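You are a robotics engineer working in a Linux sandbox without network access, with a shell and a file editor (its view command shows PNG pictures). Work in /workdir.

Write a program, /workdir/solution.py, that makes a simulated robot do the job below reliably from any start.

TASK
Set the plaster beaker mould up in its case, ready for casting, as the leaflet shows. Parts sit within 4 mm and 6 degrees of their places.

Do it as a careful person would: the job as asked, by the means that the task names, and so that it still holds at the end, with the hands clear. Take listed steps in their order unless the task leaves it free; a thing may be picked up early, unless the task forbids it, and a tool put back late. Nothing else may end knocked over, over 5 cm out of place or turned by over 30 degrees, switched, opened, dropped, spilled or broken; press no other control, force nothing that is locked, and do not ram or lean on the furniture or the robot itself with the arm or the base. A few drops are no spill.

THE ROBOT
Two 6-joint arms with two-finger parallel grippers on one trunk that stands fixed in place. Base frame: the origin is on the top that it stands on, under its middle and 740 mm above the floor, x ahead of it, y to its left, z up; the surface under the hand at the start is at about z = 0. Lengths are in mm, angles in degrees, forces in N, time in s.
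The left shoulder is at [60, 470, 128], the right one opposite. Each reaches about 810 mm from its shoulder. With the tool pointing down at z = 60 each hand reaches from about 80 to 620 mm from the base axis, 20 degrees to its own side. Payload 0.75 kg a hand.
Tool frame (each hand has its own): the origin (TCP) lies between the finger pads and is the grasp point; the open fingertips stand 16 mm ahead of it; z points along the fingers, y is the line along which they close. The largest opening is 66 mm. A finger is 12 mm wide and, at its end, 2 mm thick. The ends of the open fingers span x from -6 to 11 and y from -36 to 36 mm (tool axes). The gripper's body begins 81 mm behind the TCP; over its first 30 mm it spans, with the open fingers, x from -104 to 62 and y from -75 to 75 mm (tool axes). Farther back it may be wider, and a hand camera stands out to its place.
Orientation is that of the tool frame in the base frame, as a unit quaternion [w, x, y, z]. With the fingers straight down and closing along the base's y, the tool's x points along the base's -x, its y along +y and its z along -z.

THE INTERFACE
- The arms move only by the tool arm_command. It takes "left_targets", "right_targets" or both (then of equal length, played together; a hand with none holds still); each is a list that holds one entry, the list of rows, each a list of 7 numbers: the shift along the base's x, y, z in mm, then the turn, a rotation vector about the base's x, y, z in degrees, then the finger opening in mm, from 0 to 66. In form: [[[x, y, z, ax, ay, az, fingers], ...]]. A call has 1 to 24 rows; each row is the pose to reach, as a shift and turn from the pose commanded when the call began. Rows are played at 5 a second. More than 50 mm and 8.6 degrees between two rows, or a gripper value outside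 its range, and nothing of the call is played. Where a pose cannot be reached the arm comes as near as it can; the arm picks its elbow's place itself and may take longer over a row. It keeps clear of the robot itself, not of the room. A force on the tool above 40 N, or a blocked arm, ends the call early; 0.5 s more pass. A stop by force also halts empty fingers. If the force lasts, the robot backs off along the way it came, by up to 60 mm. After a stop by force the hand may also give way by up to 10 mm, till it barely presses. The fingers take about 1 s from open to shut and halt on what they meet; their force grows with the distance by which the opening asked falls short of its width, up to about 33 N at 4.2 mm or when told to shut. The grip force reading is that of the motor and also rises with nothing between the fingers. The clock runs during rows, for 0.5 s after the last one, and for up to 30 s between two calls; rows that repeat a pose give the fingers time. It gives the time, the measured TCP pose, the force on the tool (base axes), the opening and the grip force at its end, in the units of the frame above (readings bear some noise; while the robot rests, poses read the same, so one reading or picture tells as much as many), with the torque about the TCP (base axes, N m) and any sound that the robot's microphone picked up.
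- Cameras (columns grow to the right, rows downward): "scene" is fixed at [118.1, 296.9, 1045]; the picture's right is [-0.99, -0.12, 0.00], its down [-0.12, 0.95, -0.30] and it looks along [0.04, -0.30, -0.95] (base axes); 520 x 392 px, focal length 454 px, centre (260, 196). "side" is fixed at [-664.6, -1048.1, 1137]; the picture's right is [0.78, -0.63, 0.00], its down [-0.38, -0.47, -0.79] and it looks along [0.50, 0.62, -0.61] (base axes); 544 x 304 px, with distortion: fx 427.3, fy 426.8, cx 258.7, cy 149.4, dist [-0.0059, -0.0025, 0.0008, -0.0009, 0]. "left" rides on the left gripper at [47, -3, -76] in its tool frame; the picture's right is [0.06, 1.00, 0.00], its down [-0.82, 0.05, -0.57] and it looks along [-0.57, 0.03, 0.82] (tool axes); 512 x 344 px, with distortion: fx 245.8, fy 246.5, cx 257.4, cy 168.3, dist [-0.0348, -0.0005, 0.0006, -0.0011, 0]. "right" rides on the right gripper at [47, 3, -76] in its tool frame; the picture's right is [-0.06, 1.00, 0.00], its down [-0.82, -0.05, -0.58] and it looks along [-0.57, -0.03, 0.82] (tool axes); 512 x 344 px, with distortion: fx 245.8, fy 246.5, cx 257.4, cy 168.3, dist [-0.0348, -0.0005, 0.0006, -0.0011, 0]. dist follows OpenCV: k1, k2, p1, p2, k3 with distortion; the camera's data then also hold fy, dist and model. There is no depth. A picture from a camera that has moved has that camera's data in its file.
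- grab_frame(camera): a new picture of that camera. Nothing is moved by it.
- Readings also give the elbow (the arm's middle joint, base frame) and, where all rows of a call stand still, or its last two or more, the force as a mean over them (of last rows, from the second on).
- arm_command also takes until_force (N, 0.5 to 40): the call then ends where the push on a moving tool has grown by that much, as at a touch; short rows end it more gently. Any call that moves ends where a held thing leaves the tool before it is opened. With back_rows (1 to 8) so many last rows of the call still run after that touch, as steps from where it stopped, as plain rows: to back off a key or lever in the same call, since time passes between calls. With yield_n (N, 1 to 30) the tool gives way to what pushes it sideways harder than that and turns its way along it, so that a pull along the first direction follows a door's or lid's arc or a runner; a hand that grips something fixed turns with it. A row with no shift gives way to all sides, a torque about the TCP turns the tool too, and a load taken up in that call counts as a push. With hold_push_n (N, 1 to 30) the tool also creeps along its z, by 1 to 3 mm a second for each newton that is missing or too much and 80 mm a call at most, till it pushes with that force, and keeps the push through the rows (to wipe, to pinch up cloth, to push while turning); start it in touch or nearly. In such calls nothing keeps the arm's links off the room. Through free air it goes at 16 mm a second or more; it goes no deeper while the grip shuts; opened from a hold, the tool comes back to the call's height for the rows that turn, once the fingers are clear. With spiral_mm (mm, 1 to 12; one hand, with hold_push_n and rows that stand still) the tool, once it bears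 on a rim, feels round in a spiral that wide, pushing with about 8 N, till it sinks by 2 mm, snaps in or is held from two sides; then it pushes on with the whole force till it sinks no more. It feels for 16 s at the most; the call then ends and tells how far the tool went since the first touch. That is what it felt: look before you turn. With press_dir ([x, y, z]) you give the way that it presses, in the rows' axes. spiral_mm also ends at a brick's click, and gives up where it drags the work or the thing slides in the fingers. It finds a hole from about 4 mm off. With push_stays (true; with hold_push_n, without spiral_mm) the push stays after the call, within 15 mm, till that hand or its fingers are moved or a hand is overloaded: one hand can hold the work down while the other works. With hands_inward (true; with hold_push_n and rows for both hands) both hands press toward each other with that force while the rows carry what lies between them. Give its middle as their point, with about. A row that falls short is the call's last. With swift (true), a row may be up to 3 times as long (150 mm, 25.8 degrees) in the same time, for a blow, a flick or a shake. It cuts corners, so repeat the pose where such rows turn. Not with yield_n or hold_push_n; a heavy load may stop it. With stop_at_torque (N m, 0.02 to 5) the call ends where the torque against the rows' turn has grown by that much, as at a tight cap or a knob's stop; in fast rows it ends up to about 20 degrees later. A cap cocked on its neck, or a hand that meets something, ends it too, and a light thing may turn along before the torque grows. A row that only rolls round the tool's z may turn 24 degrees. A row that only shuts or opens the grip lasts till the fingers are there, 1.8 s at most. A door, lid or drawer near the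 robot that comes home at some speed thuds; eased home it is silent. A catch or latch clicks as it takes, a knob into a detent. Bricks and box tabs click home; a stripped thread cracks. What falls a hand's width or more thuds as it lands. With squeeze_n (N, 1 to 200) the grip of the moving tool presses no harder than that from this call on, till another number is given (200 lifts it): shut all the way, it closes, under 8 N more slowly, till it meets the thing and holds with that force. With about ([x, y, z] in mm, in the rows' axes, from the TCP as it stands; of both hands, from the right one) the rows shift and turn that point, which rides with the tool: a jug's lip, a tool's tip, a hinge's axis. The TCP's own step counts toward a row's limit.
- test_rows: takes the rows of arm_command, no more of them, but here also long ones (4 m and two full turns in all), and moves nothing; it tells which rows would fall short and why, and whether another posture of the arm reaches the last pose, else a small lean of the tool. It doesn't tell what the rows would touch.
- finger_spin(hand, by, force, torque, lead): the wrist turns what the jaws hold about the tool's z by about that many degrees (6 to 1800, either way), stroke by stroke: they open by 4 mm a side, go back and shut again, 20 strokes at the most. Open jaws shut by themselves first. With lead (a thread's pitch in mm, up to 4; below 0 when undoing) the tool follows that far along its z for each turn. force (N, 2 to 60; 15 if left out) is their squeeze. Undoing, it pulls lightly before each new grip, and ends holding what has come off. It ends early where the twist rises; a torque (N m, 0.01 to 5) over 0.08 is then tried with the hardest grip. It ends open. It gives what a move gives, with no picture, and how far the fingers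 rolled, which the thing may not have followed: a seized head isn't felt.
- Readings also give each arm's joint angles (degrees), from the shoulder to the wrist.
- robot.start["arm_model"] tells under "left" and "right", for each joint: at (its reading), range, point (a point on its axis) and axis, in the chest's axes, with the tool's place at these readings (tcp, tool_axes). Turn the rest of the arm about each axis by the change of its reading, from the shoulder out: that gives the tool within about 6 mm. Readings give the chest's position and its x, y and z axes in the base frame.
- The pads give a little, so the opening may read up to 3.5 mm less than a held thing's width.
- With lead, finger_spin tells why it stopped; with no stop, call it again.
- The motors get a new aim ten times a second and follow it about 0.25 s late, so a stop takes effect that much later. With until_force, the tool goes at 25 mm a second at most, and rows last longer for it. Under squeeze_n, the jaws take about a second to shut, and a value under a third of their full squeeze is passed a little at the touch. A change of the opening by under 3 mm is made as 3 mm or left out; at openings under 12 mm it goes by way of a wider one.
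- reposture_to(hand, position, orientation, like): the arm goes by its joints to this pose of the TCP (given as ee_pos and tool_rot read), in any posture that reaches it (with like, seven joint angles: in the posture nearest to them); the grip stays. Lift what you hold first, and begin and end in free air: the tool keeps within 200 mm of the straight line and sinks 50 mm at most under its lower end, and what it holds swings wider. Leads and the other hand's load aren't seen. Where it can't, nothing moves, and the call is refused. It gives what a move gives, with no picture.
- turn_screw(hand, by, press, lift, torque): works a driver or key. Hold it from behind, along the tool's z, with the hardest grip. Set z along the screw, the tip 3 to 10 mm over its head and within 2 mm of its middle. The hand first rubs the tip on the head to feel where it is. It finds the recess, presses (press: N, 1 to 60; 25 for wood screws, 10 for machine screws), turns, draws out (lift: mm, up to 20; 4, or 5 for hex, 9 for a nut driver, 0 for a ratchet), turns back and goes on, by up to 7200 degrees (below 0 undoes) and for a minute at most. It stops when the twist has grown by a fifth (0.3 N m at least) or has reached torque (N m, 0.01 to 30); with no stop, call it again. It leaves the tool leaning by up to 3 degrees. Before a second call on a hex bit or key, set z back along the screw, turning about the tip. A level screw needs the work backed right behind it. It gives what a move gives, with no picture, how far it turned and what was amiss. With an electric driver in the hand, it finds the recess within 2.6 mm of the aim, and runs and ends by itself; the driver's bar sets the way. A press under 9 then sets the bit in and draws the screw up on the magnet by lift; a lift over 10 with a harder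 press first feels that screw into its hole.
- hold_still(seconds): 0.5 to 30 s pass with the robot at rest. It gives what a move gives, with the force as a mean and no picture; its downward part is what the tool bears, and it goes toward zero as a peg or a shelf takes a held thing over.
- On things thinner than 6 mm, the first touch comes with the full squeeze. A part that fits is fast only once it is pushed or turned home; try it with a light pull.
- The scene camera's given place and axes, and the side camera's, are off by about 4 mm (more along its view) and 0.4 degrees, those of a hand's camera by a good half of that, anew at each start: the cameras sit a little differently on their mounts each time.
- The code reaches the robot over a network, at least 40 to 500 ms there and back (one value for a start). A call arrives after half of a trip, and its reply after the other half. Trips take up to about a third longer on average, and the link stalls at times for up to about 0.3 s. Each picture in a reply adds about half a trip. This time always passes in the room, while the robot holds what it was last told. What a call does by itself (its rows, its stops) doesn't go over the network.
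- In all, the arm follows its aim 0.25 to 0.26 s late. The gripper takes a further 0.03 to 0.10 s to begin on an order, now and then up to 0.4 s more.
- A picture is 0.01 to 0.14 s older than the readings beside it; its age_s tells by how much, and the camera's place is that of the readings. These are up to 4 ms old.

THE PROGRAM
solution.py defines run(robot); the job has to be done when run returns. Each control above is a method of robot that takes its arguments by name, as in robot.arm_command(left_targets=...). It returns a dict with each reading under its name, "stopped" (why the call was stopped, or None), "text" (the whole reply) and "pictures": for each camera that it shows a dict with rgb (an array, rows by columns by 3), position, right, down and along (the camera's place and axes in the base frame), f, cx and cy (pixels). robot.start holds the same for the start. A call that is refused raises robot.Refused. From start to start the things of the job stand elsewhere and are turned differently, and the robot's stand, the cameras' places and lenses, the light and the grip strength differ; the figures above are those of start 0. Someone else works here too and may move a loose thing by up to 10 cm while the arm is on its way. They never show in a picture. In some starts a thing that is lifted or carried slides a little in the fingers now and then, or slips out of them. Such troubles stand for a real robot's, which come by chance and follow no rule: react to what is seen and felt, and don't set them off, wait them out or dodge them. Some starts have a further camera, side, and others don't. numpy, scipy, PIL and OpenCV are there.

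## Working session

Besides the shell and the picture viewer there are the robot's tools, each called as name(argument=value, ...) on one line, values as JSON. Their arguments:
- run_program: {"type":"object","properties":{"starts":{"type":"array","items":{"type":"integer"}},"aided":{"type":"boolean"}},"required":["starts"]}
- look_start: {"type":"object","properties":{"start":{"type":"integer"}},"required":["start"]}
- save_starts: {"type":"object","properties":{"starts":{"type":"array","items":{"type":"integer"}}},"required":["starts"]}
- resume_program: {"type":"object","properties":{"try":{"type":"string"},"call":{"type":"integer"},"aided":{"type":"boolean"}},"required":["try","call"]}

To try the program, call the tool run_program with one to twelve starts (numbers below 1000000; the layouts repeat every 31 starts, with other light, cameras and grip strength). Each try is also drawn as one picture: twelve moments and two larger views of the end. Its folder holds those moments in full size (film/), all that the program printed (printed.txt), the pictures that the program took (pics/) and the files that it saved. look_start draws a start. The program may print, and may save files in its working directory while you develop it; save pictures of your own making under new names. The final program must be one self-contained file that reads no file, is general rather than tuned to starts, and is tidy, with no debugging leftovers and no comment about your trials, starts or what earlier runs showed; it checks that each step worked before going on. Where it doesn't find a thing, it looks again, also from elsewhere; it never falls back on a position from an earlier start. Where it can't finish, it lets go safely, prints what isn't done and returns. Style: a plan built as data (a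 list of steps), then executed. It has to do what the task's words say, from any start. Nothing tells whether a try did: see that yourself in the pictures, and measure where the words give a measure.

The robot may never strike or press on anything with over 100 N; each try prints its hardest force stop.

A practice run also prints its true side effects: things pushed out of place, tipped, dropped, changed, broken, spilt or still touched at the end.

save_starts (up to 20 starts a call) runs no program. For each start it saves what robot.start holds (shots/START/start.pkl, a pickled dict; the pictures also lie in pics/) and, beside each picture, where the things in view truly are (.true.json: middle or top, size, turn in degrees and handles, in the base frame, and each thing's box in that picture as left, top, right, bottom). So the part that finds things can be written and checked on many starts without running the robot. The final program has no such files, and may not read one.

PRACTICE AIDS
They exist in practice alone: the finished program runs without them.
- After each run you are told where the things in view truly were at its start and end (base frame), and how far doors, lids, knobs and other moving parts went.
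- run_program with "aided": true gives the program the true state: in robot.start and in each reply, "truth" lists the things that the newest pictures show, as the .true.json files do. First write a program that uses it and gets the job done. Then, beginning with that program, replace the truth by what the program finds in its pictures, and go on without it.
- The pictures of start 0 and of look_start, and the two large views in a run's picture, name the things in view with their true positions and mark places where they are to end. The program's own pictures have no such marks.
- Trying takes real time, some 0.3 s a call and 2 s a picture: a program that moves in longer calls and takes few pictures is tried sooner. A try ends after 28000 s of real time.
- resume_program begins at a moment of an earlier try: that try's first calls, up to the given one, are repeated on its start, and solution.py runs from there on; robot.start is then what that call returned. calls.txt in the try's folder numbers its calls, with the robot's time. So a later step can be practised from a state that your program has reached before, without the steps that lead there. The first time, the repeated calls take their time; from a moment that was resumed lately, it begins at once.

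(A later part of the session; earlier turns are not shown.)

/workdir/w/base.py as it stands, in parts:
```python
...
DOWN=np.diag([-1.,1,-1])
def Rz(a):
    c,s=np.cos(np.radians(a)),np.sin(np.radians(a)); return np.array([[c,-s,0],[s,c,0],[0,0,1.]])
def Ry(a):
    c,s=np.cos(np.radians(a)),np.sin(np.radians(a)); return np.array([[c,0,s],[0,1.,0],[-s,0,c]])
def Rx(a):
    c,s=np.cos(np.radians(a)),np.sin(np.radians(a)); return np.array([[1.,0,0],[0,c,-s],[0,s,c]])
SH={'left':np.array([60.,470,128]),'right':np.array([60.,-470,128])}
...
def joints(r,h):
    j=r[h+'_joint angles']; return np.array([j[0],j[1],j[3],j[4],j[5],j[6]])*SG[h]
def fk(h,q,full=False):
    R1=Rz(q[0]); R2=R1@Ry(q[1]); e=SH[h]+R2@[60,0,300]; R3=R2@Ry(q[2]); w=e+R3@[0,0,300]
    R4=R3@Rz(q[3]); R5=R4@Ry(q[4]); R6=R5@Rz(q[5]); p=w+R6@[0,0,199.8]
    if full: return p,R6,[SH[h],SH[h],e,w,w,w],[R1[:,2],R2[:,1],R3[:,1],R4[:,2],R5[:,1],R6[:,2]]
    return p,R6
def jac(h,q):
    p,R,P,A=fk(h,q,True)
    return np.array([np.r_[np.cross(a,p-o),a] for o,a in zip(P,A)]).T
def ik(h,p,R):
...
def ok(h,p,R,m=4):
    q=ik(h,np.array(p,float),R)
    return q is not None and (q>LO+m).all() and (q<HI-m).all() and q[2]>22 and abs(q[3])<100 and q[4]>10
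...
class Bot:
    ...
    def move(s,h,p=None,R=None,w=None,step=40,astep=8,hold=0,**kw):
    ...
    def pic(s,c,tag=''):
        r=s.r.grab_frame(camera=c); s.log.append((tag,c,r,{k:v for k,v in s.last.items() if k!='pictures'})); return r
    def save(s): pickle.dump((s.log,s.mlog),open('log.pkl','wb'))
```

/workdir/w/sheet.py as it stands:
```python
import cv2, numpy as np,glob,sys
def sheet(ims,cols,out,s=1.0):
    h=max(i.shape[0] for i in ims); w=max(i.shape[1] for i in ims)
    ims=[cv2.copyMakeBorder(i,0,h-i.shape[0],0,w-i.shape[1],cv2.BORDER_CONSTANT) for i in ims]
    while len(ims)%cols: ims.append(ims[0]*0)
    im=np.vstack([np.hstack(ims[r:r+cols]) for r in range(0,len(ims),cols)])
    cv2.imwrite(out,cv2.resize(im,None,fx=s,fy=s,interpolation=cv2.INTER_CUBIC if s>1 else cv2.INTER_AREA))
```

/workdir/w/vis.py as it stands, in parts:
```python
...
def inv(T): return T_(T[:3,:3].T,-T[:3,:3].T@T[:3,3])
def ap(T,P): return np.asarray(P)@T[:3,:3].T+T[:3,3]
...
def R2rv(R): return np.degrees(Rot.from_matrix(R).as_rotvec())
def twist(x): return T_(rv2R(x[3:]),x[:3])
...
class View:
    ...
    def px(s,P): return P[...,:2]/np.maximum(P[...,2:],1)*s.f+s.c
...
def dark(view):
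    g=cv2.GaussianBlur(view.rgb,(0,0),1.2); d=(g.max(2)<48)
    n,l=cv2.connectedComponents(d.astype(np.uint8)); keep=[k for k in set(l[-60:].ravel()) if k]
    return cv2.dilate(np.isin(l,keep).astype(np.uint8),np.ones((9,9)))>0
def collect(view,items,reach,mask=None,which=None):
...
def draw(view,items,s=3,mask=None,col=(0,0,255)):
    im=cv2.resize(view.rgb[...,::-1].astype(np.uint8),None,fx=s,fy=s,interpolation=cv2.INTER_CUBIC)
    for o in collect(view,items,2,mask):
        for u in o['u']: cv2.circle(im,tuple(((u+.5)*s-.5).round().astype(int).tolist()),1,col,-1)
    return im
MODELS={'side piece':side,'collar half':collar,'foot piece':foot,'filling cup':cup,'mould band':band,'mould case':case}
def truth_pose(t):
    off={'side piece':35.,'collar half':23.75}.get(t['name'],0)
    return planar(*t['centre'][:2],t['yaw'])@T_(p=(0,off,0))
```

View /workdir/w/a.png

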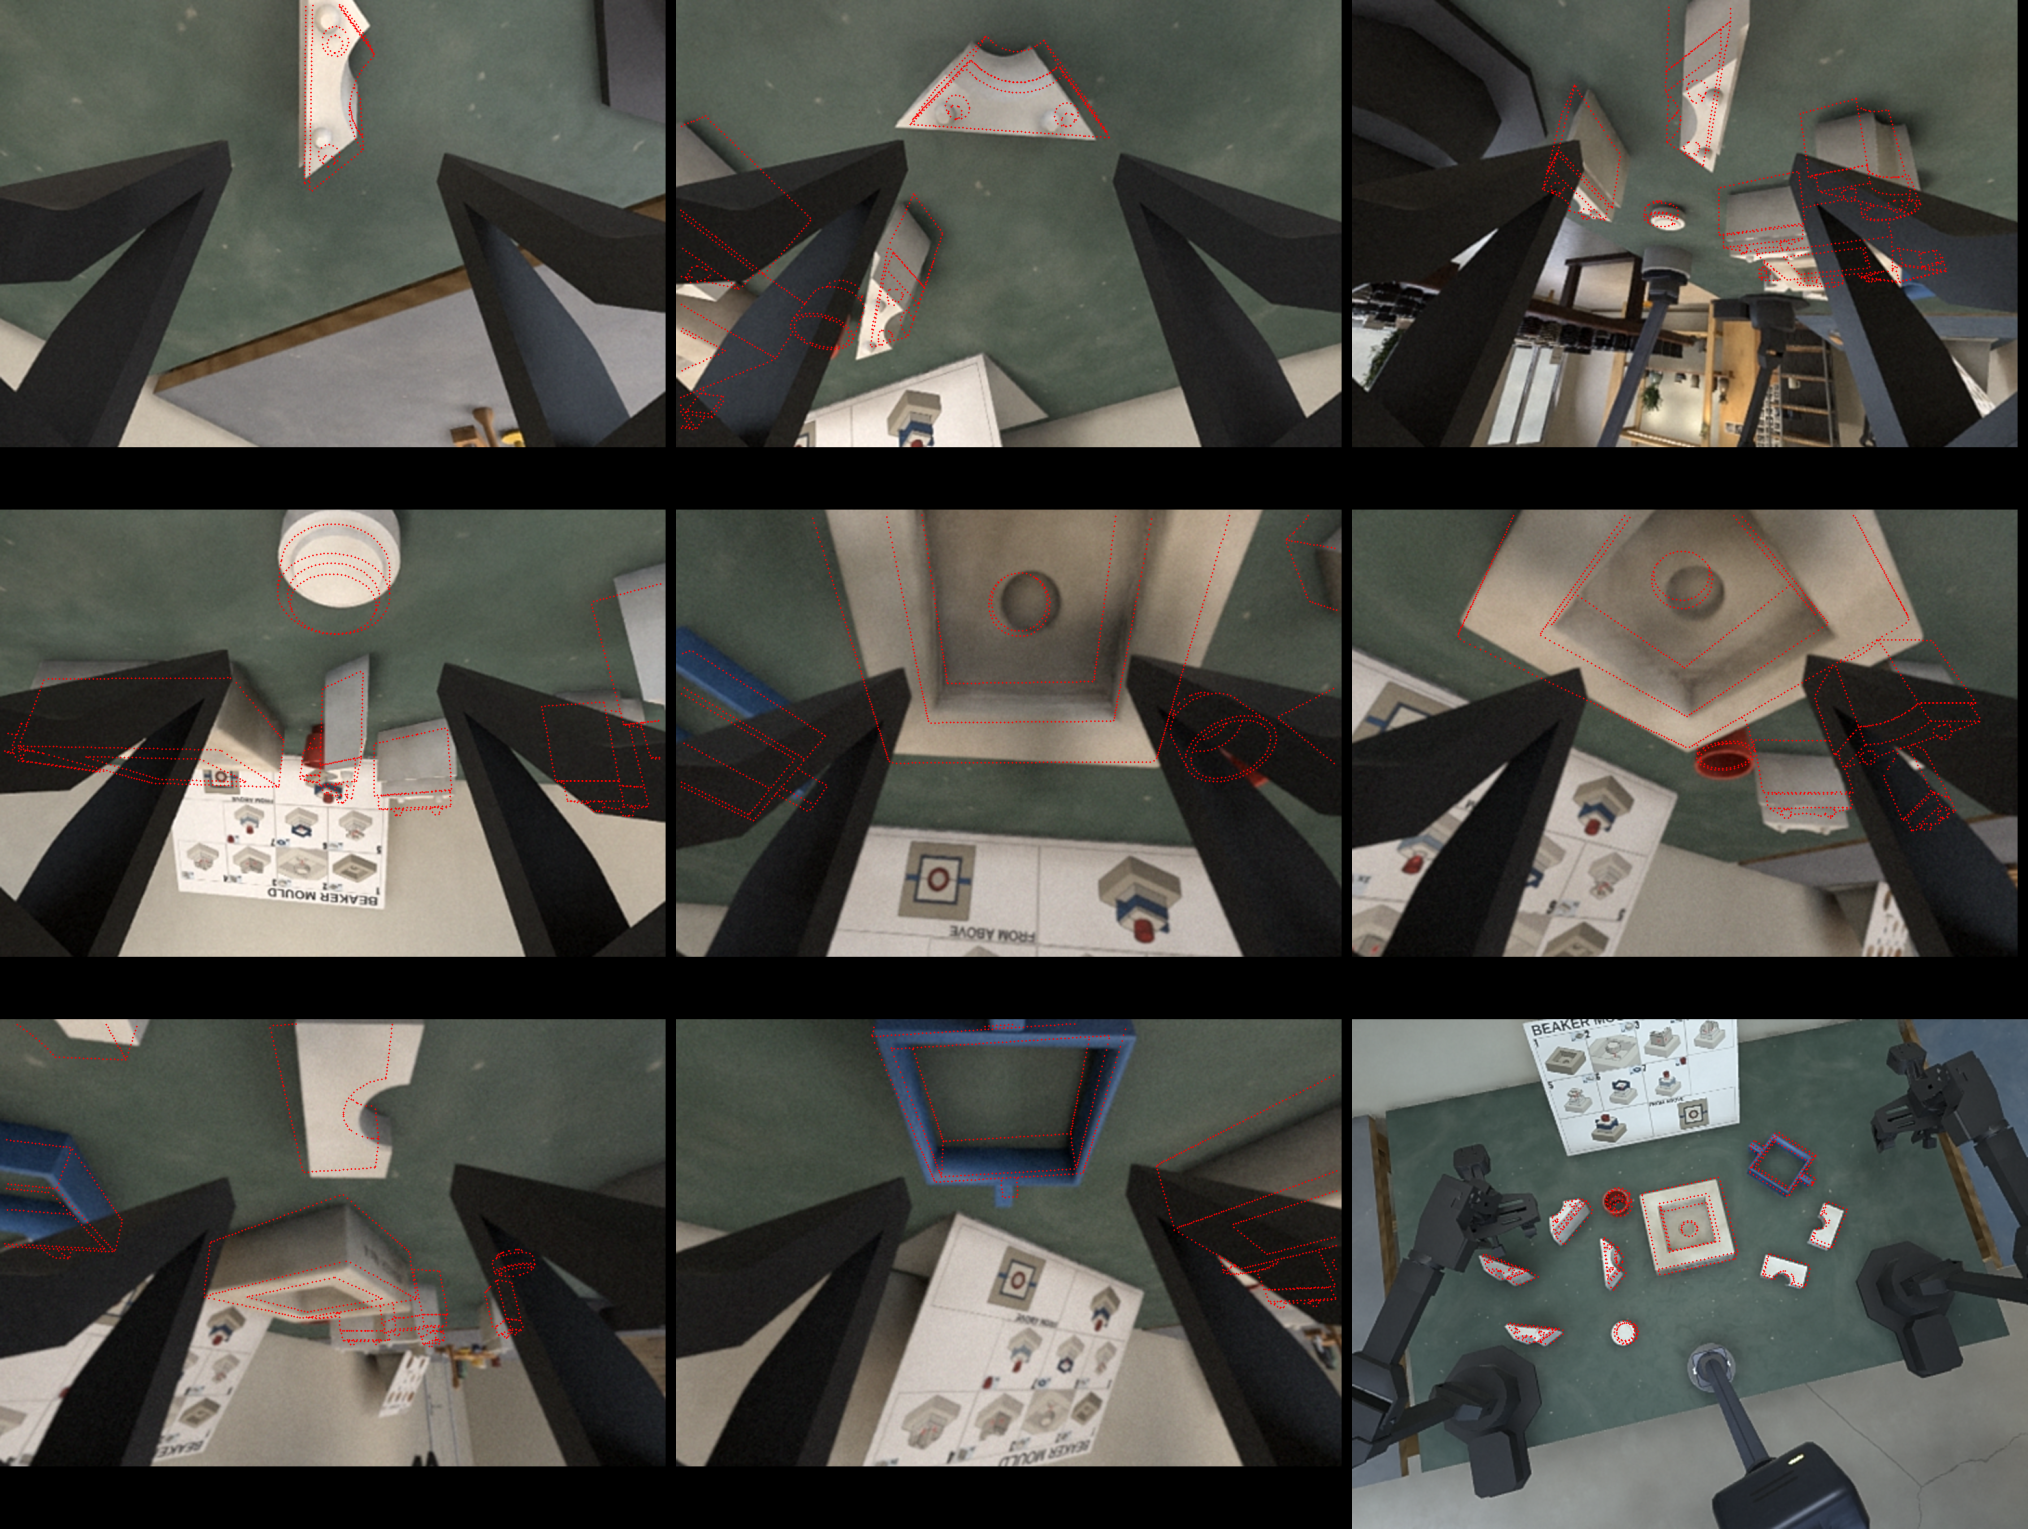

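```bash
cd /workdir; cat >> w/vis.py <<'E'
def edge_maps(view,blur):
    gx,gy=[cv2.Sobel(view.sm,cv2.CV_32F,*k,ksize=3)/8 for k in((1,0),(0,1))]
    xx,xy,yy=(gx*gx).mean(2),(gx*gy).mean(2),(gy*gy).mean(2); out=[]
    for a in np.arange(12)*np.pi/12:
        c,s=np.cos(a),np.sin(a); al=c*c*xx+2*c*s*xy+s*s*yy
        g=np.sqrt(np.maximum(al-6*(xx+yy-al),0)); g=np.minimum(g/10,1)
        out.append(cv2.GaussianBlur(cv2.dilate(g,np.ones((3,3))),(0,0),blur))
    return np.array(out)
def best_shift(view,obs,rng,mask):
    E=edge_maps(view,2.); E[:,mask]=.3; E=np.pad(E,((0,0),(rng,rng),(rng,rng)),constant_values=.3)
    u=np.vstack([o['u'] for o in obs]).round().astype(int); n=np.vstack([o['n'] for o in obs])
    b=np.round(np.arctan2(n[:,1],n[:,0])/np.pi*12).astype(int)%12
    S=np.zeros((2*rng+1,2*rng+1),np.float32)
    for (x,y),k in zip(u,b): S+=E[k,y:y+2*rng+1,x:x+2*rng+1]
    y,x=np.unravel_index(S.argmax(),S.shape); return np.array([x,y])-rng
def rows(view,Pc,n):
    """d(offset along n)/dPc"""
    z=Pc[:,2:]; a=n*view.f/z
    return np.c_[a,-(a*Pc[:,:2]).sum(1,keepdims=True)/z]
def align(view,world,T,mask,coarse=40,sig=(6,6,6,3,3,3),reaches=(12,9,7,5,4,3,2.5,2,2)):
    T0=T.copy()
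    if coarse:
        obs=collect(view,[(m,inv(T)@W) for m,W in world],2,mask)
        sh=best_shift(view,obs,coarse,mask)
        for o in obs: o['m']=o['u']+sh; o['g']=o['g']*0+20
    for it,reach in enumerate(((30,) if coarse else ())+tuple(reaches)):
        if it or not coarse: obs=collect(view,[(m,inv(T)@W) for m,W in world],reach,mask)
        Pw=np.vstack([ap(world[o['i']][1],o['P']) for o in obs]); n=np.vstack([o['n'] for o in obs]); mm=np.vstack([o['m'] for o in obs]); g=np.concatenate([o['g'] for o in obs])
        for _ in range(3):
            Pc=ap(inv(T),Pw); r=((view.px(Pc)-mm)*n).sum(1); A=rows(view,Pc,n)
            J=-np.c_[A,np.radians(np.cross(Pc,A))]
            w=np.minimum(g/12,1)**2/(1+(r/(reach/4))**2)/(reach/2)**2
            D=inv(T0)@T; x=np.r_[D[:3,3],R2rv(D[:3,:3])]; Pi=np.diag(1/np.array(sig,float)**2)
            H=J.T@(J*w[:,None])+Pi
            T=T@twist(-np.linalg.solve(H,J.T@(w*r)+Pi@x))
    return T,np.linalg.inv(H),np.mean((abs(r)<.8)&(g>3))
E
cat > w/t3.py <<'E'
exec(open('w/vis.py').read())
import inspect
log,ml=pickle.load(open('runs/006_start20/log.pkl','rb'))
tr=[t for t in {tuple(t['centre']):t for _,c,r,l in log for t in r['truth']}.values() if t['name'] in MODELS]
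M={k:f() for k,f in MODELS.items()}
world=[(M[t['name']],truth_pose(t)) for t in tr]
ims=[];Ts=[]
for i in range(len(log)):
    t,c,r,l=log[i]; v=View(r['pictures'][c]); mask=dark(v)
    T,C,q=align(v,world,v.T,mask); Ts.append(T)
    D=inv(v.T)@T
    print(i,c,np.round(T[:3,3]-v.T[:3,3],1),np.round(R2rv(T[:3,:3]@v.T[:3,:3].T),2),np.round(np.sqrt(np.diag(C)),2),round(q,2))
    ims.append(draw(v,[(m,inv(T)@W) for m,W in world],2,mask))
pickle.dump(Ts,open('w/Ts20.pkl','wb'))
sheet(ims[:20],4,'w/a.png',.48)
sheet(ims[20:37],4,'w/b.png',.48)
E
time python3 w/t3.py
```

```text
0 left [ 5.3 -2.2 -5.5] [4.02 0.49 0.71] [0.83 1.68 0.65 0.62 0.25 0.24] 0.65
1 left [9.5 0.4 2.1] [ 1.67 -1.05  0.68] [1.2  2.38 1.1  0.62 0.23 0.43] 0.53
2 left [-0.3 -3.4 -0.3] [ 3.01 -0.81  1.21] [0.44 0.38 0.4  0.14 0.13 0.09] 0.53
3 left [ 8.7  1.5 -0.3] [ 1.16 -1.1   0.72] [0.36 0.39 0.4  0.11 0.09 0.07] 0.56
4 left [ 4.4 -0.3 -1.7] [2.17 0.51 0.36] [0.31 0.29 0.25 0.08 0.09 0.05] 0.46
5 left [ 1.9 -1.3 -2.4] [1.55 1.75 0.29] [0.41 0.44 0.38 0.11 0.08 0.07] 0.58
6 left [-0.2 -1.5 -4. ] [1.95 0.46 0.46] [0.17 0.37 0.22 0.08 0.04 0.05] 0.55
7 left [-0.9 -2.2 -2.4] [ 2.44  2.33 -0.11] [0.25 0.33 0.28 0.06 0.05 0.07] 0.47
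8 left [ 0.2  2.  -3.5] [2.39 0.4  0.62] [0.21 0.37 0.2  0.09 0.06 0.05] 0.63
9 left [ 0.1 -0.1 -0.2] [3.33 0.93 0.04] [0.3  0.31 0.29 0.07 0.07 0.06] 0.6
10 left [ 1.7  2.2 -4. ] [2.76 0.36 0.62] [0.65 0.24 0.35 0.08 0.19 0.14] 0.58
11 left [ 1.4  2.1 -0.6] [ 3.36 -0.56  0.4 ] [0.76 0.55 0.51 0.16 0.17 0.16] 0.69
12 left [ 6.5 -0.8  0.8] [ 1.7  -1.23 -0.02] [0.26 0.3  0.18 0.08 0.09 0.06] 0.44
13 left [ 4.6 -1.9  6. ] [-0.96 -1.21 -0.14] [0.29 0.38 0.36 0.08 0.07 0.07] 0.4
14 left [ 2.8 -0.2 -2.5] [ 1.21 -1.1   0.97] [0.31 0.22 0.21 0.1  0.11 0.06] 0.54
15 left [ 9.4 -2.1 -0.7] [2.38 1.33 1.09] [0.43 0.24 0.18 0.11 0.16 0.05] 0.63
16 right [-7.6 -9.7 -6.7] [-0.12 -3.44  4.71] [0.56 0.75 0.35 0.23 0.21 0.1 ] 0.34
17 right [ 3.4 -5.  -4.9] [-1.28 -0.46  3.08] [0.38 1.08 0.54 0.28 0.13 0.09] 0.38
18 right [ 2.3 -5.8 -4.8] [-2.02 -1.35  3.2 ] [0.38 0.25 0.13 0.08 0.13 0.06] 0.46
19 right [-4.8  6.1 -2.2] [-4.18 -2.51  1.08] [0.4  0.22 0.13 0.07 0.11 0.05] 0.3
20 right [ 6.2  1.6 -2.5] [-2.58 -0.09  3.09] [0.53 0.36 0.09 0.09 0.13 0.05] 0.47
21 right [ 7.5  0.9 -2. ] [-2.98 -1.03  3.05] [0.43 0.4  0.1  0.09 0.1  0.08] 0.5
22 right [-0.7  5.4 -0.5] [-3.36 -1.36  2.43] [0.36 0.28 0.34 0.09 0.09 0.05] 0.36
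23 right [-2.3  4.2  2.6] [-3.64 -1.54  2.25] [0.43 0.33 0.14 0.07 0.11 0.06] 0.32
24 right [ 4.2  0.8 -2.7] [-2.   -1.4   3.39] [0.44 0.16 0.12 0.04 0.09 0.09] 0.45
25 right [ 6.7 -2.  -6.2] [-1.63 -0.86  3.59] [0.37 0.34 0.25 0.11 0.14 0.08] 0.64
26 right [ 7.1  5.6 -8.2] [-2.15 -1.53 -0.3 ] [0.35 0.34 0.29 0.06 0.09 0.1 ] 0.2
27 right [ 4.8  4.4 -5.9] [-2.49 -0.27  3.75] [0.33 0.44 0.22 0.19 0.12 0.06] 0.84
28 right [ 1.8  8.2 -5.1] [-1.45  0.16  4.64] [0.9  0.86 0.37 0.31 0.27 0.11] 0.68
29 right [ 5.1 -2.5  2.6] [-0.61  1.09  2.75] [0.31 0.41 0.31 0.1  0.09 0.06] 0.42
30 right [ 6.9 -5.9 -5.7] [-2.45 -0.87  2.94] [0.32 0.23 0.19 0.06 0.08 0.08] 0.68
31 right [ 6.7  2.1 -8.4] [-0.67  2.26 -0.34] [1.29 2.24 0.81 0.7  0.39 0.12] 0.24
32 right [ 6.   0.9 -3. ] [-2.64 -0.28  3.59] [0.59 0.55 0.22 0.17 0.15 0.12] 0.47
33 right [ 2.5 -4.6  5.1] [0.19 0.65 3.43] [1.6  2.05 0.56 0.61 0.42 0.31] 0.4
34 right [5.3 5.5 4. ] [-5.33  1.44  2.72] [0.94 1.05 0.35 0.29 0.26 0.14] 0.41
35 right [-1.9 -8.8  6.1] [-0.17 -2.47  1.02] [0.89 1.55 0.78 0.53 0.24 0.14] 0.28
36 right [-1.1 -5.8  9. ] [ 0.11 -0.85  2.37] [1.04 1.94 1.18 0.57 0.29 0.24] 0.28
37 scene [-2.  -1.   1.4] [-0.37 -0.12  0.08] [3.17 3.76 0.94 0.2  0.16 0.05] 0.75
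real	0m11.276s
user	0m13.488s
sys	0m0.793s
```

View /workdir/w/a.png

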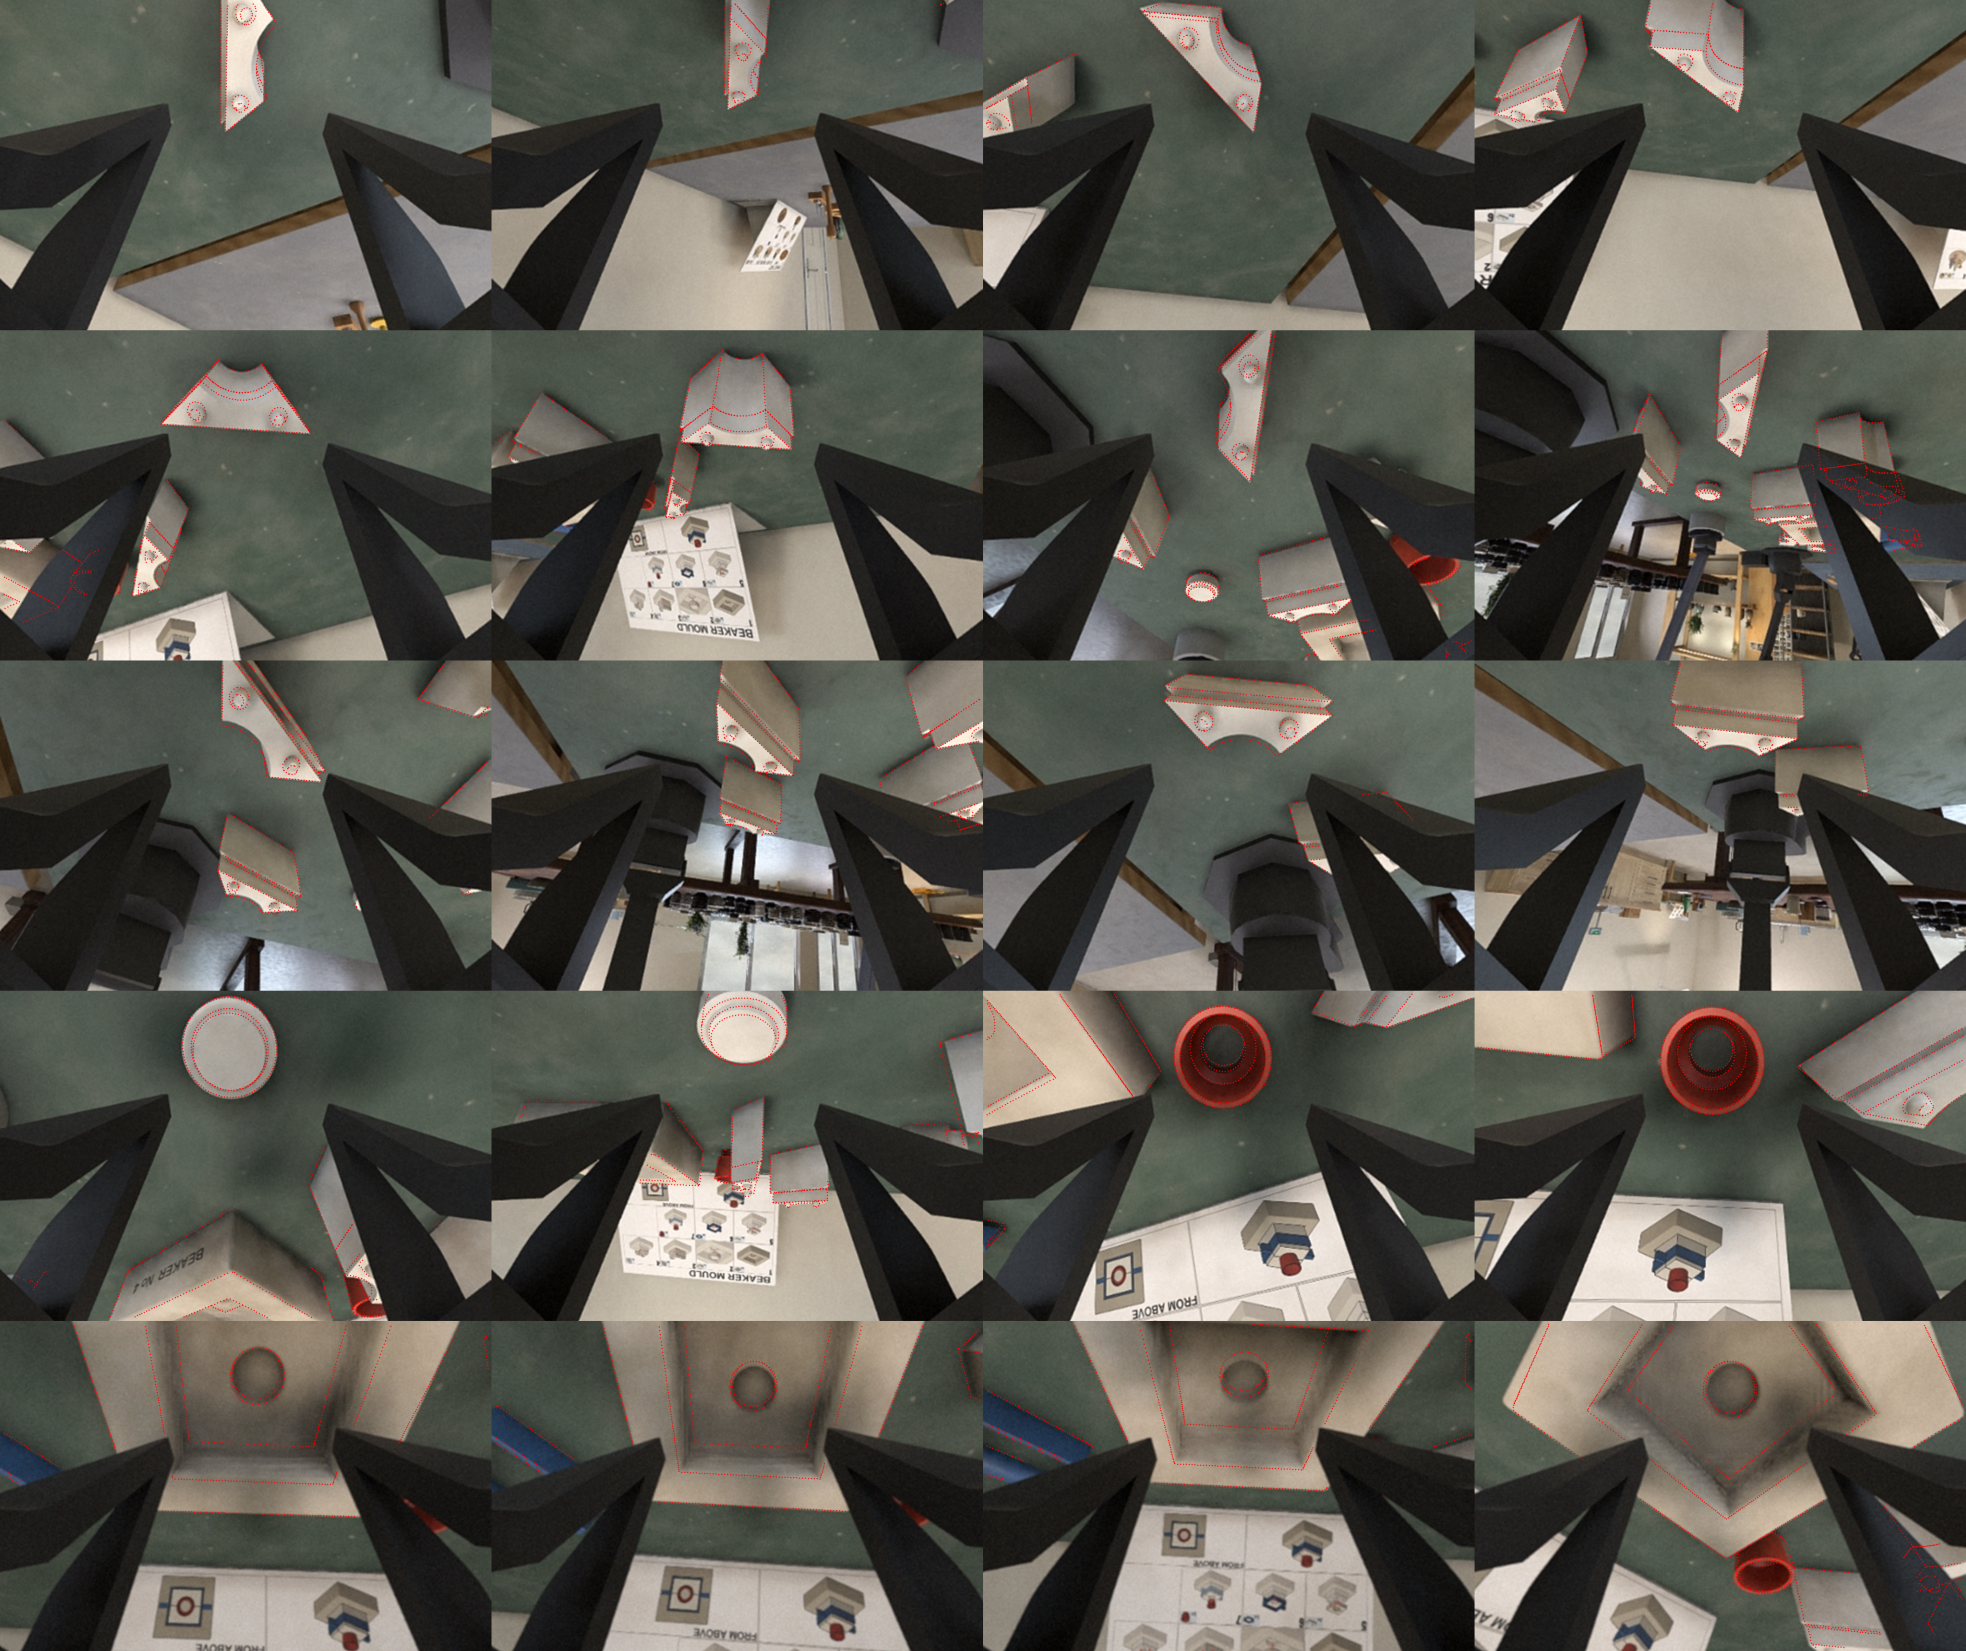

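```bash
cd /workdir; cat w/base.py > solution.py; cat >> solution.py <<'E'
CP=np.array([47.,0,-76]); 
def look(tgt,yaw,tilt,dist,ang=15,roll=0):
    R=Rz(yaw)@Rx(roll)@Ry(-tilt)@DOWN
    d=np.array([-np.sin(np.radians(ang)),0,np.cos(np.radians(ang))])
    return np.array(tgt)-R@(CP+d*dist),R
def run(robot):
    b=Bot(robot)
    T=[t for t in robot.start['truth'] if t['name']!='leaflet']
    rng=np.random.default_rng(int(abs(T[0]['centre'][0])))
    b.move('right',[250,-500,300],DOWN)
    b.move('left',[250,500,300],DOWN)
    b.pic('scene')
    for h in('left','right'):
        n=0
        while n<22:
            t=T[rng.integers(len(T))] if n%2 else [t for t in T if t['name']=='mould case'][0]
            az=np.degrees(np.arctan2(*(np.array(t['centre'])-SH[h])[[1,0]]))
            p,R=look(t['centre'],az+rng.uniform(-120,120),rng.uniform(-15,35),rng.uniform(200,330),rng.uniform(12,22),rng.uniform(-15,15))
            if not ok(h,p,R,10) or p[2]<150 or np.hypot(p[0],p[1])<220 or p[0]>400 or p[0]<100 or np.hypot(*(p-SH[h])[:2])<230 or p[1]*np.sign(SH[h][1])<-150: continue
            q0,q1=ik(h,*b.cmd[h][:2]),ik(h,p,R)
            P=np.array([fk(h,q0+(q1-q0)*s)[0] for s in np.linspace(0,1,10)])
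            if P[:,2].min()<145 or np.hypot(P[:,0],P[:,1]).min()<200: continue
            b.move(h,p,R,hold=2); b.pic(h,(t['name'],t['centre'],t['yaw'])); n+=1
        b.move(h,[250,SH[h][1],300],DOWN)
    b.save()
E
```

```text
(no output)
```

run_program(starts=[1,5,10,15], aided=true)

```text
start 1: the program ran to its end; ended at 173 s after 97 calls; force stops 0; side effects: none; picture: runs/007_start1/film.png
truly, at the start (base frame, mm): foot piece middle [135.0, 80.0, 13.0], turned 80.0 degrees; side piece middle [224.0, 163.0, 46.0], turned 1.0 degrees; side piece middle [198.0, 322.0, 46.0], turned 80.0 degrees; side piece middle [428.0, 34.0, 46.0], turned 99.0 degrees; side piece middle [395.0, 185.0, 46.0], turned -57.0 degrees; collar half middle [68.0, -176.0, 12.0], turned 41.0 degrees; collar half middle [237.0, -300.0, 12.0], turned 171.0 degrees; mould band middle [452.0, -291.0, 16.0], turned -176.0 degrees; filling cup middle [451.0, -149.0, 25.0], turned -10.0 degrees; mould case middle [289.0, -46.0, 31.0], turned -80.0 degrees; leaflet middle [631.0, -38.0, 133.0], turned -78.0 degrees
truly, at the end (base frame, mm): foot piece middle [135.0, 80.0, 13.0], turned 80.0 degrees; side piece middle [224.0, 163.0, 46.0], turned 1.0 degrees; side piece middle [198.0, 322.0, 46.0], turned 80.0 degrees; side piece middle [428.0, 34.0, 46.0], turned 99.0 degrees; side piece middle [395.0, 185.0, 46.0], turned -57.0 degrees; collar half middle [68.0, -176.0, 12.0], turned 41.0 degrees; collar half middle [237.0, -300.0, 12.0], turned 171.0 degrees; mould band middle [452.0, -291.0, 16.0], turned -176.0 degrees; filling cup middle [451.0, -149.0, 25.0], turned -10.0 degrees

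start 5: the program ran to its end; ended at 187 s after 96 calls; force stops 0; side effects: none; picture: runs/007_start5/film.png
truly, at the start (base frame, mm): foot piece middle [147.0, 182.0, 13.0], turned 106.0 degrees; side piece middle [418.0, 170.0, 46.0], turned 68.0 degrees; side piece middle [225.0, 291.0, 46.0], turned -144.0 degrees; side piece middle [305.0, 253.0, 46.0], turned -103.0 degrees; side piece middle [539.0, 309.0, 46.0], turned -76.0 degrees; collar half middle [248.0, -150.0, 12.0], turned -117.0 degrees; collar half middle [139.0, -284.0, 12.0], turned -136.0 degrees; mould band middle [371.0, -244.0, 16.0], turned 171.0 degrees; filling cup middle [456.0, -69.0, 25.0], turned -14.0 degrees; mould case middle [309.0, 16.0, 31.0], turned -101.0 degrees; leaflet middle [642.0, -25.0, 133.0], turned -100.0 degrees
truly, at the end (base frame, mm): foot piece middle [147.0, 182.0, 13.0], turned 106.0 degrees; side piece middle [418.0, 170.0, 46.0], turned 68.0 degrees; side piece middle [225.0, 291.0, 46.0], turned -144.0 degrees; side piece middle [305.0, 253.0, 46.0], turned -103.0 degrees; side piece middle [539.0, 309.0, 46.0], turned -76.0 degrees; collar half middle [248.0, -150.0, 12.0], turned -117.0 degrees; collar half middle [139.0, -284.0, 12.0], turned -136.0 degrees; mould band middle [371.0, -244.0, 16.0], turned 171.0 degrees; filling cup middle [456.0, -69.0, 25.0], turned -14.0 degrees

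start 10: the program ran to its end; ended at 200 s after 94 calls; force stops 0; side effects: none; picture: runs/007_start10/film.png
truly, at the start (base frame, mm): foot piece middle [450.0, -175.0, 13.0], turned -156.0 degrees; side piece middle [302.0, 151.0, 46.0], turned 11.0 degrees; side piece middle [118.0, 81.0, 46.0], turned -26.0 degrees; side piece middle [401.0, 324.0, 46.0], turned 53.0 degrees; side piece middle [490.0, 210.0, 46.0], turned 12.0 degrees; collar half middle [132.0, -94.0, 12.0], turned 59.0 degrees; collar half middle [122.0, -240.0, 12.0], turned 90.0 degrees; mould band middle [390.0, -349.0, 16.0], turned 149.0 degrees; filling cup middle [501.0, 4.0, 25.0], turned -121.0 degrees; mould case middle [339.0, -20.0, 31.0], turned -90.0 degrees; leaflet middle [672.0, -27.0, 133.0], turned -90.0 degrees
truly, at the end (base frame, mm): foot piece middle [450.0, -175.0, 13.0], turned -156.0 degrees; side piece middle [302.0, 151.0, 46.0], turned 11.0 degrees; side piece middle [118.0, 81.0, 46.0], turned -26.0 degrees; side piece middle [401.0, 324.0, 46.0], turned 53.0 degrees; side piece middle [490.0, 210.0, 46.0], turned 12.0 degrees; collar half middle [132.0, -94.0, 12.0], turned 59.0 degrees; collar half middle [122.0, -240.0, 12.0], turned 90.0 degrees; mould band middle [390.0, -349.0, 16.0], turned 149.0 degrees; filling cup middle [501.0, 4.0, 25.0], turned -121.0 degrees

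start 15: the program ran to its end; ended at 166 s after 95 calls; force stops 0; side effects: none; picture: runs/007_start15/film.png
truly, at the start (base frame, mm): foot piece middle [129.0, 124.0, 13.0], turned -42.0 degrees; side piece middle [280.0, 178.0, 46.0], turned 36.0 degrees; side piece middle [380.0, 329.0, 46.0], turned -158.0 degrees; side piece middle [359.0, 84.0, 46.0], turned -7.0 degrees; side piece middle [481.0, 228.0, 46.0], turned 75.0 degrees; collar half middle [223.0, -208.0, 12.0], turned -101.0 degrees; collar half middle [299.0, -392.0, 12.0], turned -160.0 degrees; mould band middle [453.0, -402.0, 16.0], turned 64.0 degrees; filling cup middle [473.0, -117.0, 25.0], turned -12.0 degrees; mould case middle [316.0, -42.0, 31.0], turned -93.0 degrees; leaflet middle [648.0, -44.0, 133.0], turned -97.0 degrees
truly, at the end (base frame, mm): foot piece middle [129.0, 124.0, 13.0], turned -42.0 degrees; side piece middle [280.0, 178.0, 46.0], turned 36.0 degrees; side piece middle [380.0, 329.0, 46.0], turned -158.0 degrees; side piece middle [359.0, 84.0, 46.0], turned -7.0 degrees; side piece middle [481.0, 228.0, 46.0], turned 75.0 degrees; collar half middle [223.0, -208.0, 12.0], turned -101.0 degrees; collar half middle [299.0, -392.0, 12.0], turned -160.0 degrees; mould band middle [453.0, -402.0, 16.0], turned 64.0 degrees; filling cup middle [473.0, -117.0, 25.0], turned -12.0 degrees
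```

```bash
cd /workdir; cat > w/t4.py <<'E'
exec(open('w/vis.py').read())
np.set_printoptions(precision=2,suppress=True,linewidth=200)
for run in ('007_start1','007_start5','007_start10','007_start15'):
    log,ml=pickle.load(open(f'runs/{run}/log.pkl','rb'))
    for hh in ('left','right'):
        D=[];TA=[];S=[]
        for h,part,w,kw,r in ml:
            if h!=hh or len(part)<4 or np.linalg.norm(part[-1][0]-part[-2][0])>0: continue
            qc=ik(h,*part[-1]); qp=ik(h,*part[-4]); q=joints(r,h); J=jac(h,q); J[:3]/=1000
            tau=J.T@np.r_[r[h+'_force'],r[h+'_ft_torque']]
            D.append(qc-q);TA.append(tau);S.append(qc-qp)
            if run=='007_start1' and h=='left': print('step',qc-qp,'err',qc-q,'tau',tau)
        D,TA,S=map(np.array,(D,TA,S))
        print(run,hh)
        for j in range(6):
            A=np.c_[D[:,j],np.ones(len(D))]; c=np.linalg.lstsq(A,TA[:,j],rcond=None)[0]
            B=np.c_[np.sign(S[:,j]),np.ones(len(D))]; e=np.linalg.lstsq(B,D[:,j],rcond=None)[0]
            print('  j',j,'tau/deg',c,'res',np.std(TA[:,j]-A@c).round(3),' err vs sign',e,np.std(D[:,j]-B@e).round(2))
E
python3 w/t4.py
```

```text
step [-3.87  3.37 -3.49 -0.49  0.11 -0.99] err [-0.55 -0.44  1.12  0.83 -1.01  0.23] tau [-0.37  2.53  4.49  0.26  3.37 -0.02]
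step [-0.52 -2.    2.58  1.43 -0.01  7.23] err [-0.81 -2.86  2.62  1.   -2.32 -0.41] tau [ 0.11 -0.43 -3.34  0.25 -2.51 -0.01]
step [-0.21  6.59 -8.32 -0.18  0.05 -6.55] err [-0.64 -2.41  4.95  1.1  -3.79 -0.87] tau [ 1.01  1.73  3.21  0.3   3.26 -0.03]
step [ 4.82 -5.36  7.72 -3.46 -1.66  5.89] err [-0.02 -2.47  2.54  0.17 -2.92  0.54] tau [ 0.31  0.11 -2.72 -0.54 -1.52 -0.06]
step [ -4.52   3.96  -4.25   3.46  -0.78 -10.02] err [-0.66  1.03 -1.93  1.06  0.59 -0.96] tau [ 0.95  1.7   4.12 -0.18  3.26 -0.03]
step [ 1.56 -4.1   5.13 -2.2  -0.47 -5.18] err [ 0.4  -0.35  0.08 -0.33 -0.34  0.27] tau [ 0.64 -0.39 -3.4   0.23 -1.79  0.05]
step [ 0.7   1.25 -0.86 -1.33 -1.41  8.42] err [-0.24  0.36 -0.21  0.49 -1.81 -0.04] tau [-0.6   0.41  3.11  0.47  2.19  0.02]
step [-2.79 -0.72 -0.55  3.91  4.02 -7.89] err [-0.18 -0.81 -0.54  0.49  0.14 -0.47] tau [ 0.45  1.31  0.53  0.07 -0.74  0.03]
step [-0.45  6.06 -7.77  1.41  0.33 -3.94] err [ 0.09  1.2  -2.21  0.14  0.87 -0.24] tau [ 1.4   1.88  3.8  -0.14  3.51  0.05]
step [ 3.93 -5.29  7.47 -1.62 -3.41 -3.51] err [ 0.13 -0.93  0.03 -0.54 -0.15 -0.01] tau [-0.64 -0.41 -3.37  0.02 -1.99  0.04]
step [-2.31  3.97 -4.98 -2.71  0.94 -1.9 ] err [ 0.24  0.44 -0.84 -1.2   0.23  0.47] tau [-0.17  2.07  4.58  0.42  3.01  0.05]
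step [ 0.76 -1.76  1.69  0.    0.1   8.47] err [ 0.16 -2.34  2.32 -0.13 -2.44  0.33] tau [ 0.12 -0.19 -2.95 -0.35 -2.05 -0.06]
step [-2.26  4.97 -5.26  1.1   0.58 -9.6 ] err [-0.63 -0.11  0.24  1.28 -1.22 -0.71] tau [-0.59  1.72  4.32 -0.24  3.31 -0.02]
step [-0.54 -1.46  2.03  2.05  0.32 -8.32] err [ 0.37 -1.12 -0.08 -0.56  0.12 -0.18] tau [-1.35  0.18 -3.18  0.3  -2.65  0.04]
step [ 0.68  1.05 -1.6  -1.77  0.07  8.13] err [ 0.   -2.1   4.05  0.19 -4.07  0.97] tau [-0.28  0.42  1.3   0.06  1.44 -0.01]
step [-0.32 -1.46  1.36  0.34  0.29 -8.18] err [ 0.57 -1.34  0.94 -1.08 -0.42  0.42] tau [ 0.22 -0.03 -2.33  0.09 -1.98 -0.03]
step [-0.35  2.09 -1.96  0.74 -0.3   7.55] err [-0.5  -1.18  2.24  1.18 -2.46 -0.52] tau [ 0.6   0.78  2.23  0.11  2.35 -0.02]
step [ 2.23 -3.43  3.66 -1.03 -0.72 -5.14] err [-0.21 -0.97  0.2   0.48 -0.23 -0.7 ] tau [-0.3  -0.43 -3.23 -0.27 -1.79  0.05]
step [-2.95  6.26 -7.41 -0.34  2.14 -1.57] err [-0.17  1.8  -3.61  0.16  2.02 -0.4 ] tau [-0.26  2.02  4.19  0.23  3.74  0.03]
step [ 0.91 -1.92  3.69 -1.19 -2.7   8.31] err [-0.18 -2.35  1.73 -0.   -2.72  0.27] tau [ 0.4  -0.2  -3.45 -0.48 -2.13  0.02]
step [-0.8   1.68 -3.15  1.12  2.18 -8.39] err [ 0.02  1.41 -2.64 -0.15  1.49 -0.21] tau [0.07 2.33 4.27 0.11 3.91 0.06]
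step [-0.51 -4.65  5.82  0.9   1.32 -6.76] err [ 0.35 -1.98  1.19 -0.93 -0.7  -0.14] tau [-0.26 -0.75 -3.59 -0.14 -2.72  0.05]
007_start1 left
  j 0 tau/deg [-0.32  0.03] res 0.61  err vs sign [ 0.09 -0.09] 0.37
  j 1 tau/deg [0.51 1.15] res 0.792  err vs sign [ 0.8 -0.8] 1.1
  j 2 tau/deg [-0.59  0.72] res 3.151  err vs sign [0.55 0.6 ] 1.99
  j 3 tau/deg [-0.02  0.03] res 0.275  err vs sign [0.04 0.17] 0.72
  j 4 tau/deg [0.33 0.84] res 2.53  err vs sign [ 0.35 -1.02] 1.59
  j 5 tau/deg [-0.01  0.01] res 0.036  err vs sign [ 0.2  -0.04] 0.46
007_start1 right
  j 0 tau/deg [ 0.12 -0.04] res 0.632  err vs sign [0.11 0.22] 0.28
  j 1 tau/deg [0.39 1.02] res 1.105  err vs sign [ 1.04 -0.78] 0.95
  j 2 tau/deg [-0.43  0.4 ] res 3.726  err vs sign [0.41 0.91] 1.78
  j 3 tau/deg [0.13 0.09] res 0.185  err vs sign [ 0.17 -0.56] 0.59
  j 4 tau/deg [0.24 0.49] res 2.601  err vs sign [ 0.13 -1.44] 1.61
  j 5 tau/deg [-0.02 -0.  ] res 0.041  err vs sign [0.37 0.19] 0.6
007_start5 left
  j 0 tau/deg [-0.02 -0.11] res 0.499  err vs sign [-0.12 -0.13] 0.3
  j 1 tau/deg [0.45 0.7 ] res 1.049  err vs sign [ 0.44 -0.28] 0.61
  j 2 tau/deg [-1.16  0.98] res 2.803  err vs sign [0.42 0.11] 0.98
  j 3 tau/deg [-0.16  0.03] res 0.182  err vs sign [-0.05  0.23] 0.7
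  j 4 tau/deg [0.07 0.81] res 2.007  err vs sign [ 0.24 -0.41] 0.89
  j 5 tau/deg [0.03 0.  ] res 0.028  err vs sign [-0.14 -0.32] 0.38
007_start5 right
  j 0 tau/deg [-0.65  0.18] res 0.508  err vs sign [0.01 0.18] 0.39
  j 1 tau/deg [0.31 0.91] res 0.866  err vs sign [ 0.97 -0.82] 0.72
  j 2 tau/deg [-0.83  1.14] res 3.077  err vs sign [0.35 0.95] 1.05
  j 3 tau/deg [-0.07 -0.08] res 0.183  err vs sign [-0.08 -0.57] 0.94
  j 4 tau/deg [0.22 0.56] res 2.358  err vs sign [-0.19 -1.49] 1.16
  j 5 tau/deg [-0.01  0.  ] res 0.028  err vs sign [-0.01  0.3 ] 0.54
007_start10 left
  j 0 tau/deg [0.31 0.19] res 0.642  err vs sign [ 0.09 -0.15] 0.39
  j 1 tau/deg [0.2  0.88] res 1.24  err vs sign [ 0.58 -0.81] 0.8
  j 2 tau/deg [-0.55  1.16] res 3.305  err vs sign [0.23 0.73] 1.24
  j 3 tau/deg [0.07 0.01] res 0.239  err vs sign [0.27 0.41] 0.87
  j 4 tau/deg [0.08 0.8 ] res 2.29  err vs sign [ 0.08 -1.04] 1.05
  j 5 tau/deg [ 0.   -0.01] res 0.025  err vs sign [-0.09 -0.35] 0.7
007_start10 right
  j 0 tau/deg [-0.12  0.04] res 0.553  err vs sign [0.18 0.25] 0.4
  j 1 tau/deg [0.22 0.6 ] res 0.998  err vs sign [ 1.12 -0.81] 0.63
  j 2 tau/deg [-1.53  1.17] res 2.362  err vs sign [0.76 0.49] 1.0
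  j 3 tau/deg [0.08 0.08] res 0.274  err vs sign [-0.01 -0.39] 0.64
  j 4 tau/deg [0.79 0.92] res 1.894  err vs sign [-0.04 -0.87] 1.09
  j 5 tau/deg [ 0. -0.] res 0.034  err vs sign [-0.01  0.41] 0.56
007_start15 left
  j 0 tau/deg [-0.04 -0.02] res 0.567  err vs sign [-0.01 -0.23] 0.43
  j 1 tau/deg [0.47 0.72] res 0.896  err vs sign [ 1.01 -0.51] 0.74
  j 2 tau/deg [-1.25  0.2 ] res 2.892  err vs sign [0.56 0.16] 1.18
  j 3 tau/deg [-0.07  0.01] res 0.147  err vs sign [0.08 0.51] 0.78
  j 4 tau/deg [0.79 0.68] res 2.354  err vs sign [ 0.49 -0.67] 1.09
  j 5 tau/deg [0.01 0.  ] res 0.034  err vs sign [-0.12 -0.25] 0.37
007_start15 right
  j 0 tau/deg [ 0.21 -0.21] res 0.459  err vs sign [0.   0.21] 0.44
  j 1 tau/deg [0.45 1.09] res 0.869  err vs sign [ 0.84 -0.72] 0.89
  j 2 tau/deg [-0.84  0.85] res 3.114  err vs sign [0.57 0.49] 1.25
  j 3 tau/deg [0.04 0.06] res 0.185  err vs sign [-0.11 -0.36] 0.7
  j 4 tau/deg [0.31 0.66] res 2.398  err vs sign [ 0.16 -1.08] 1.25
  j 5 tau/deg [-0.02 -0.  ] res 0.044  err vs sign [0.01 0.09] 0.51
```

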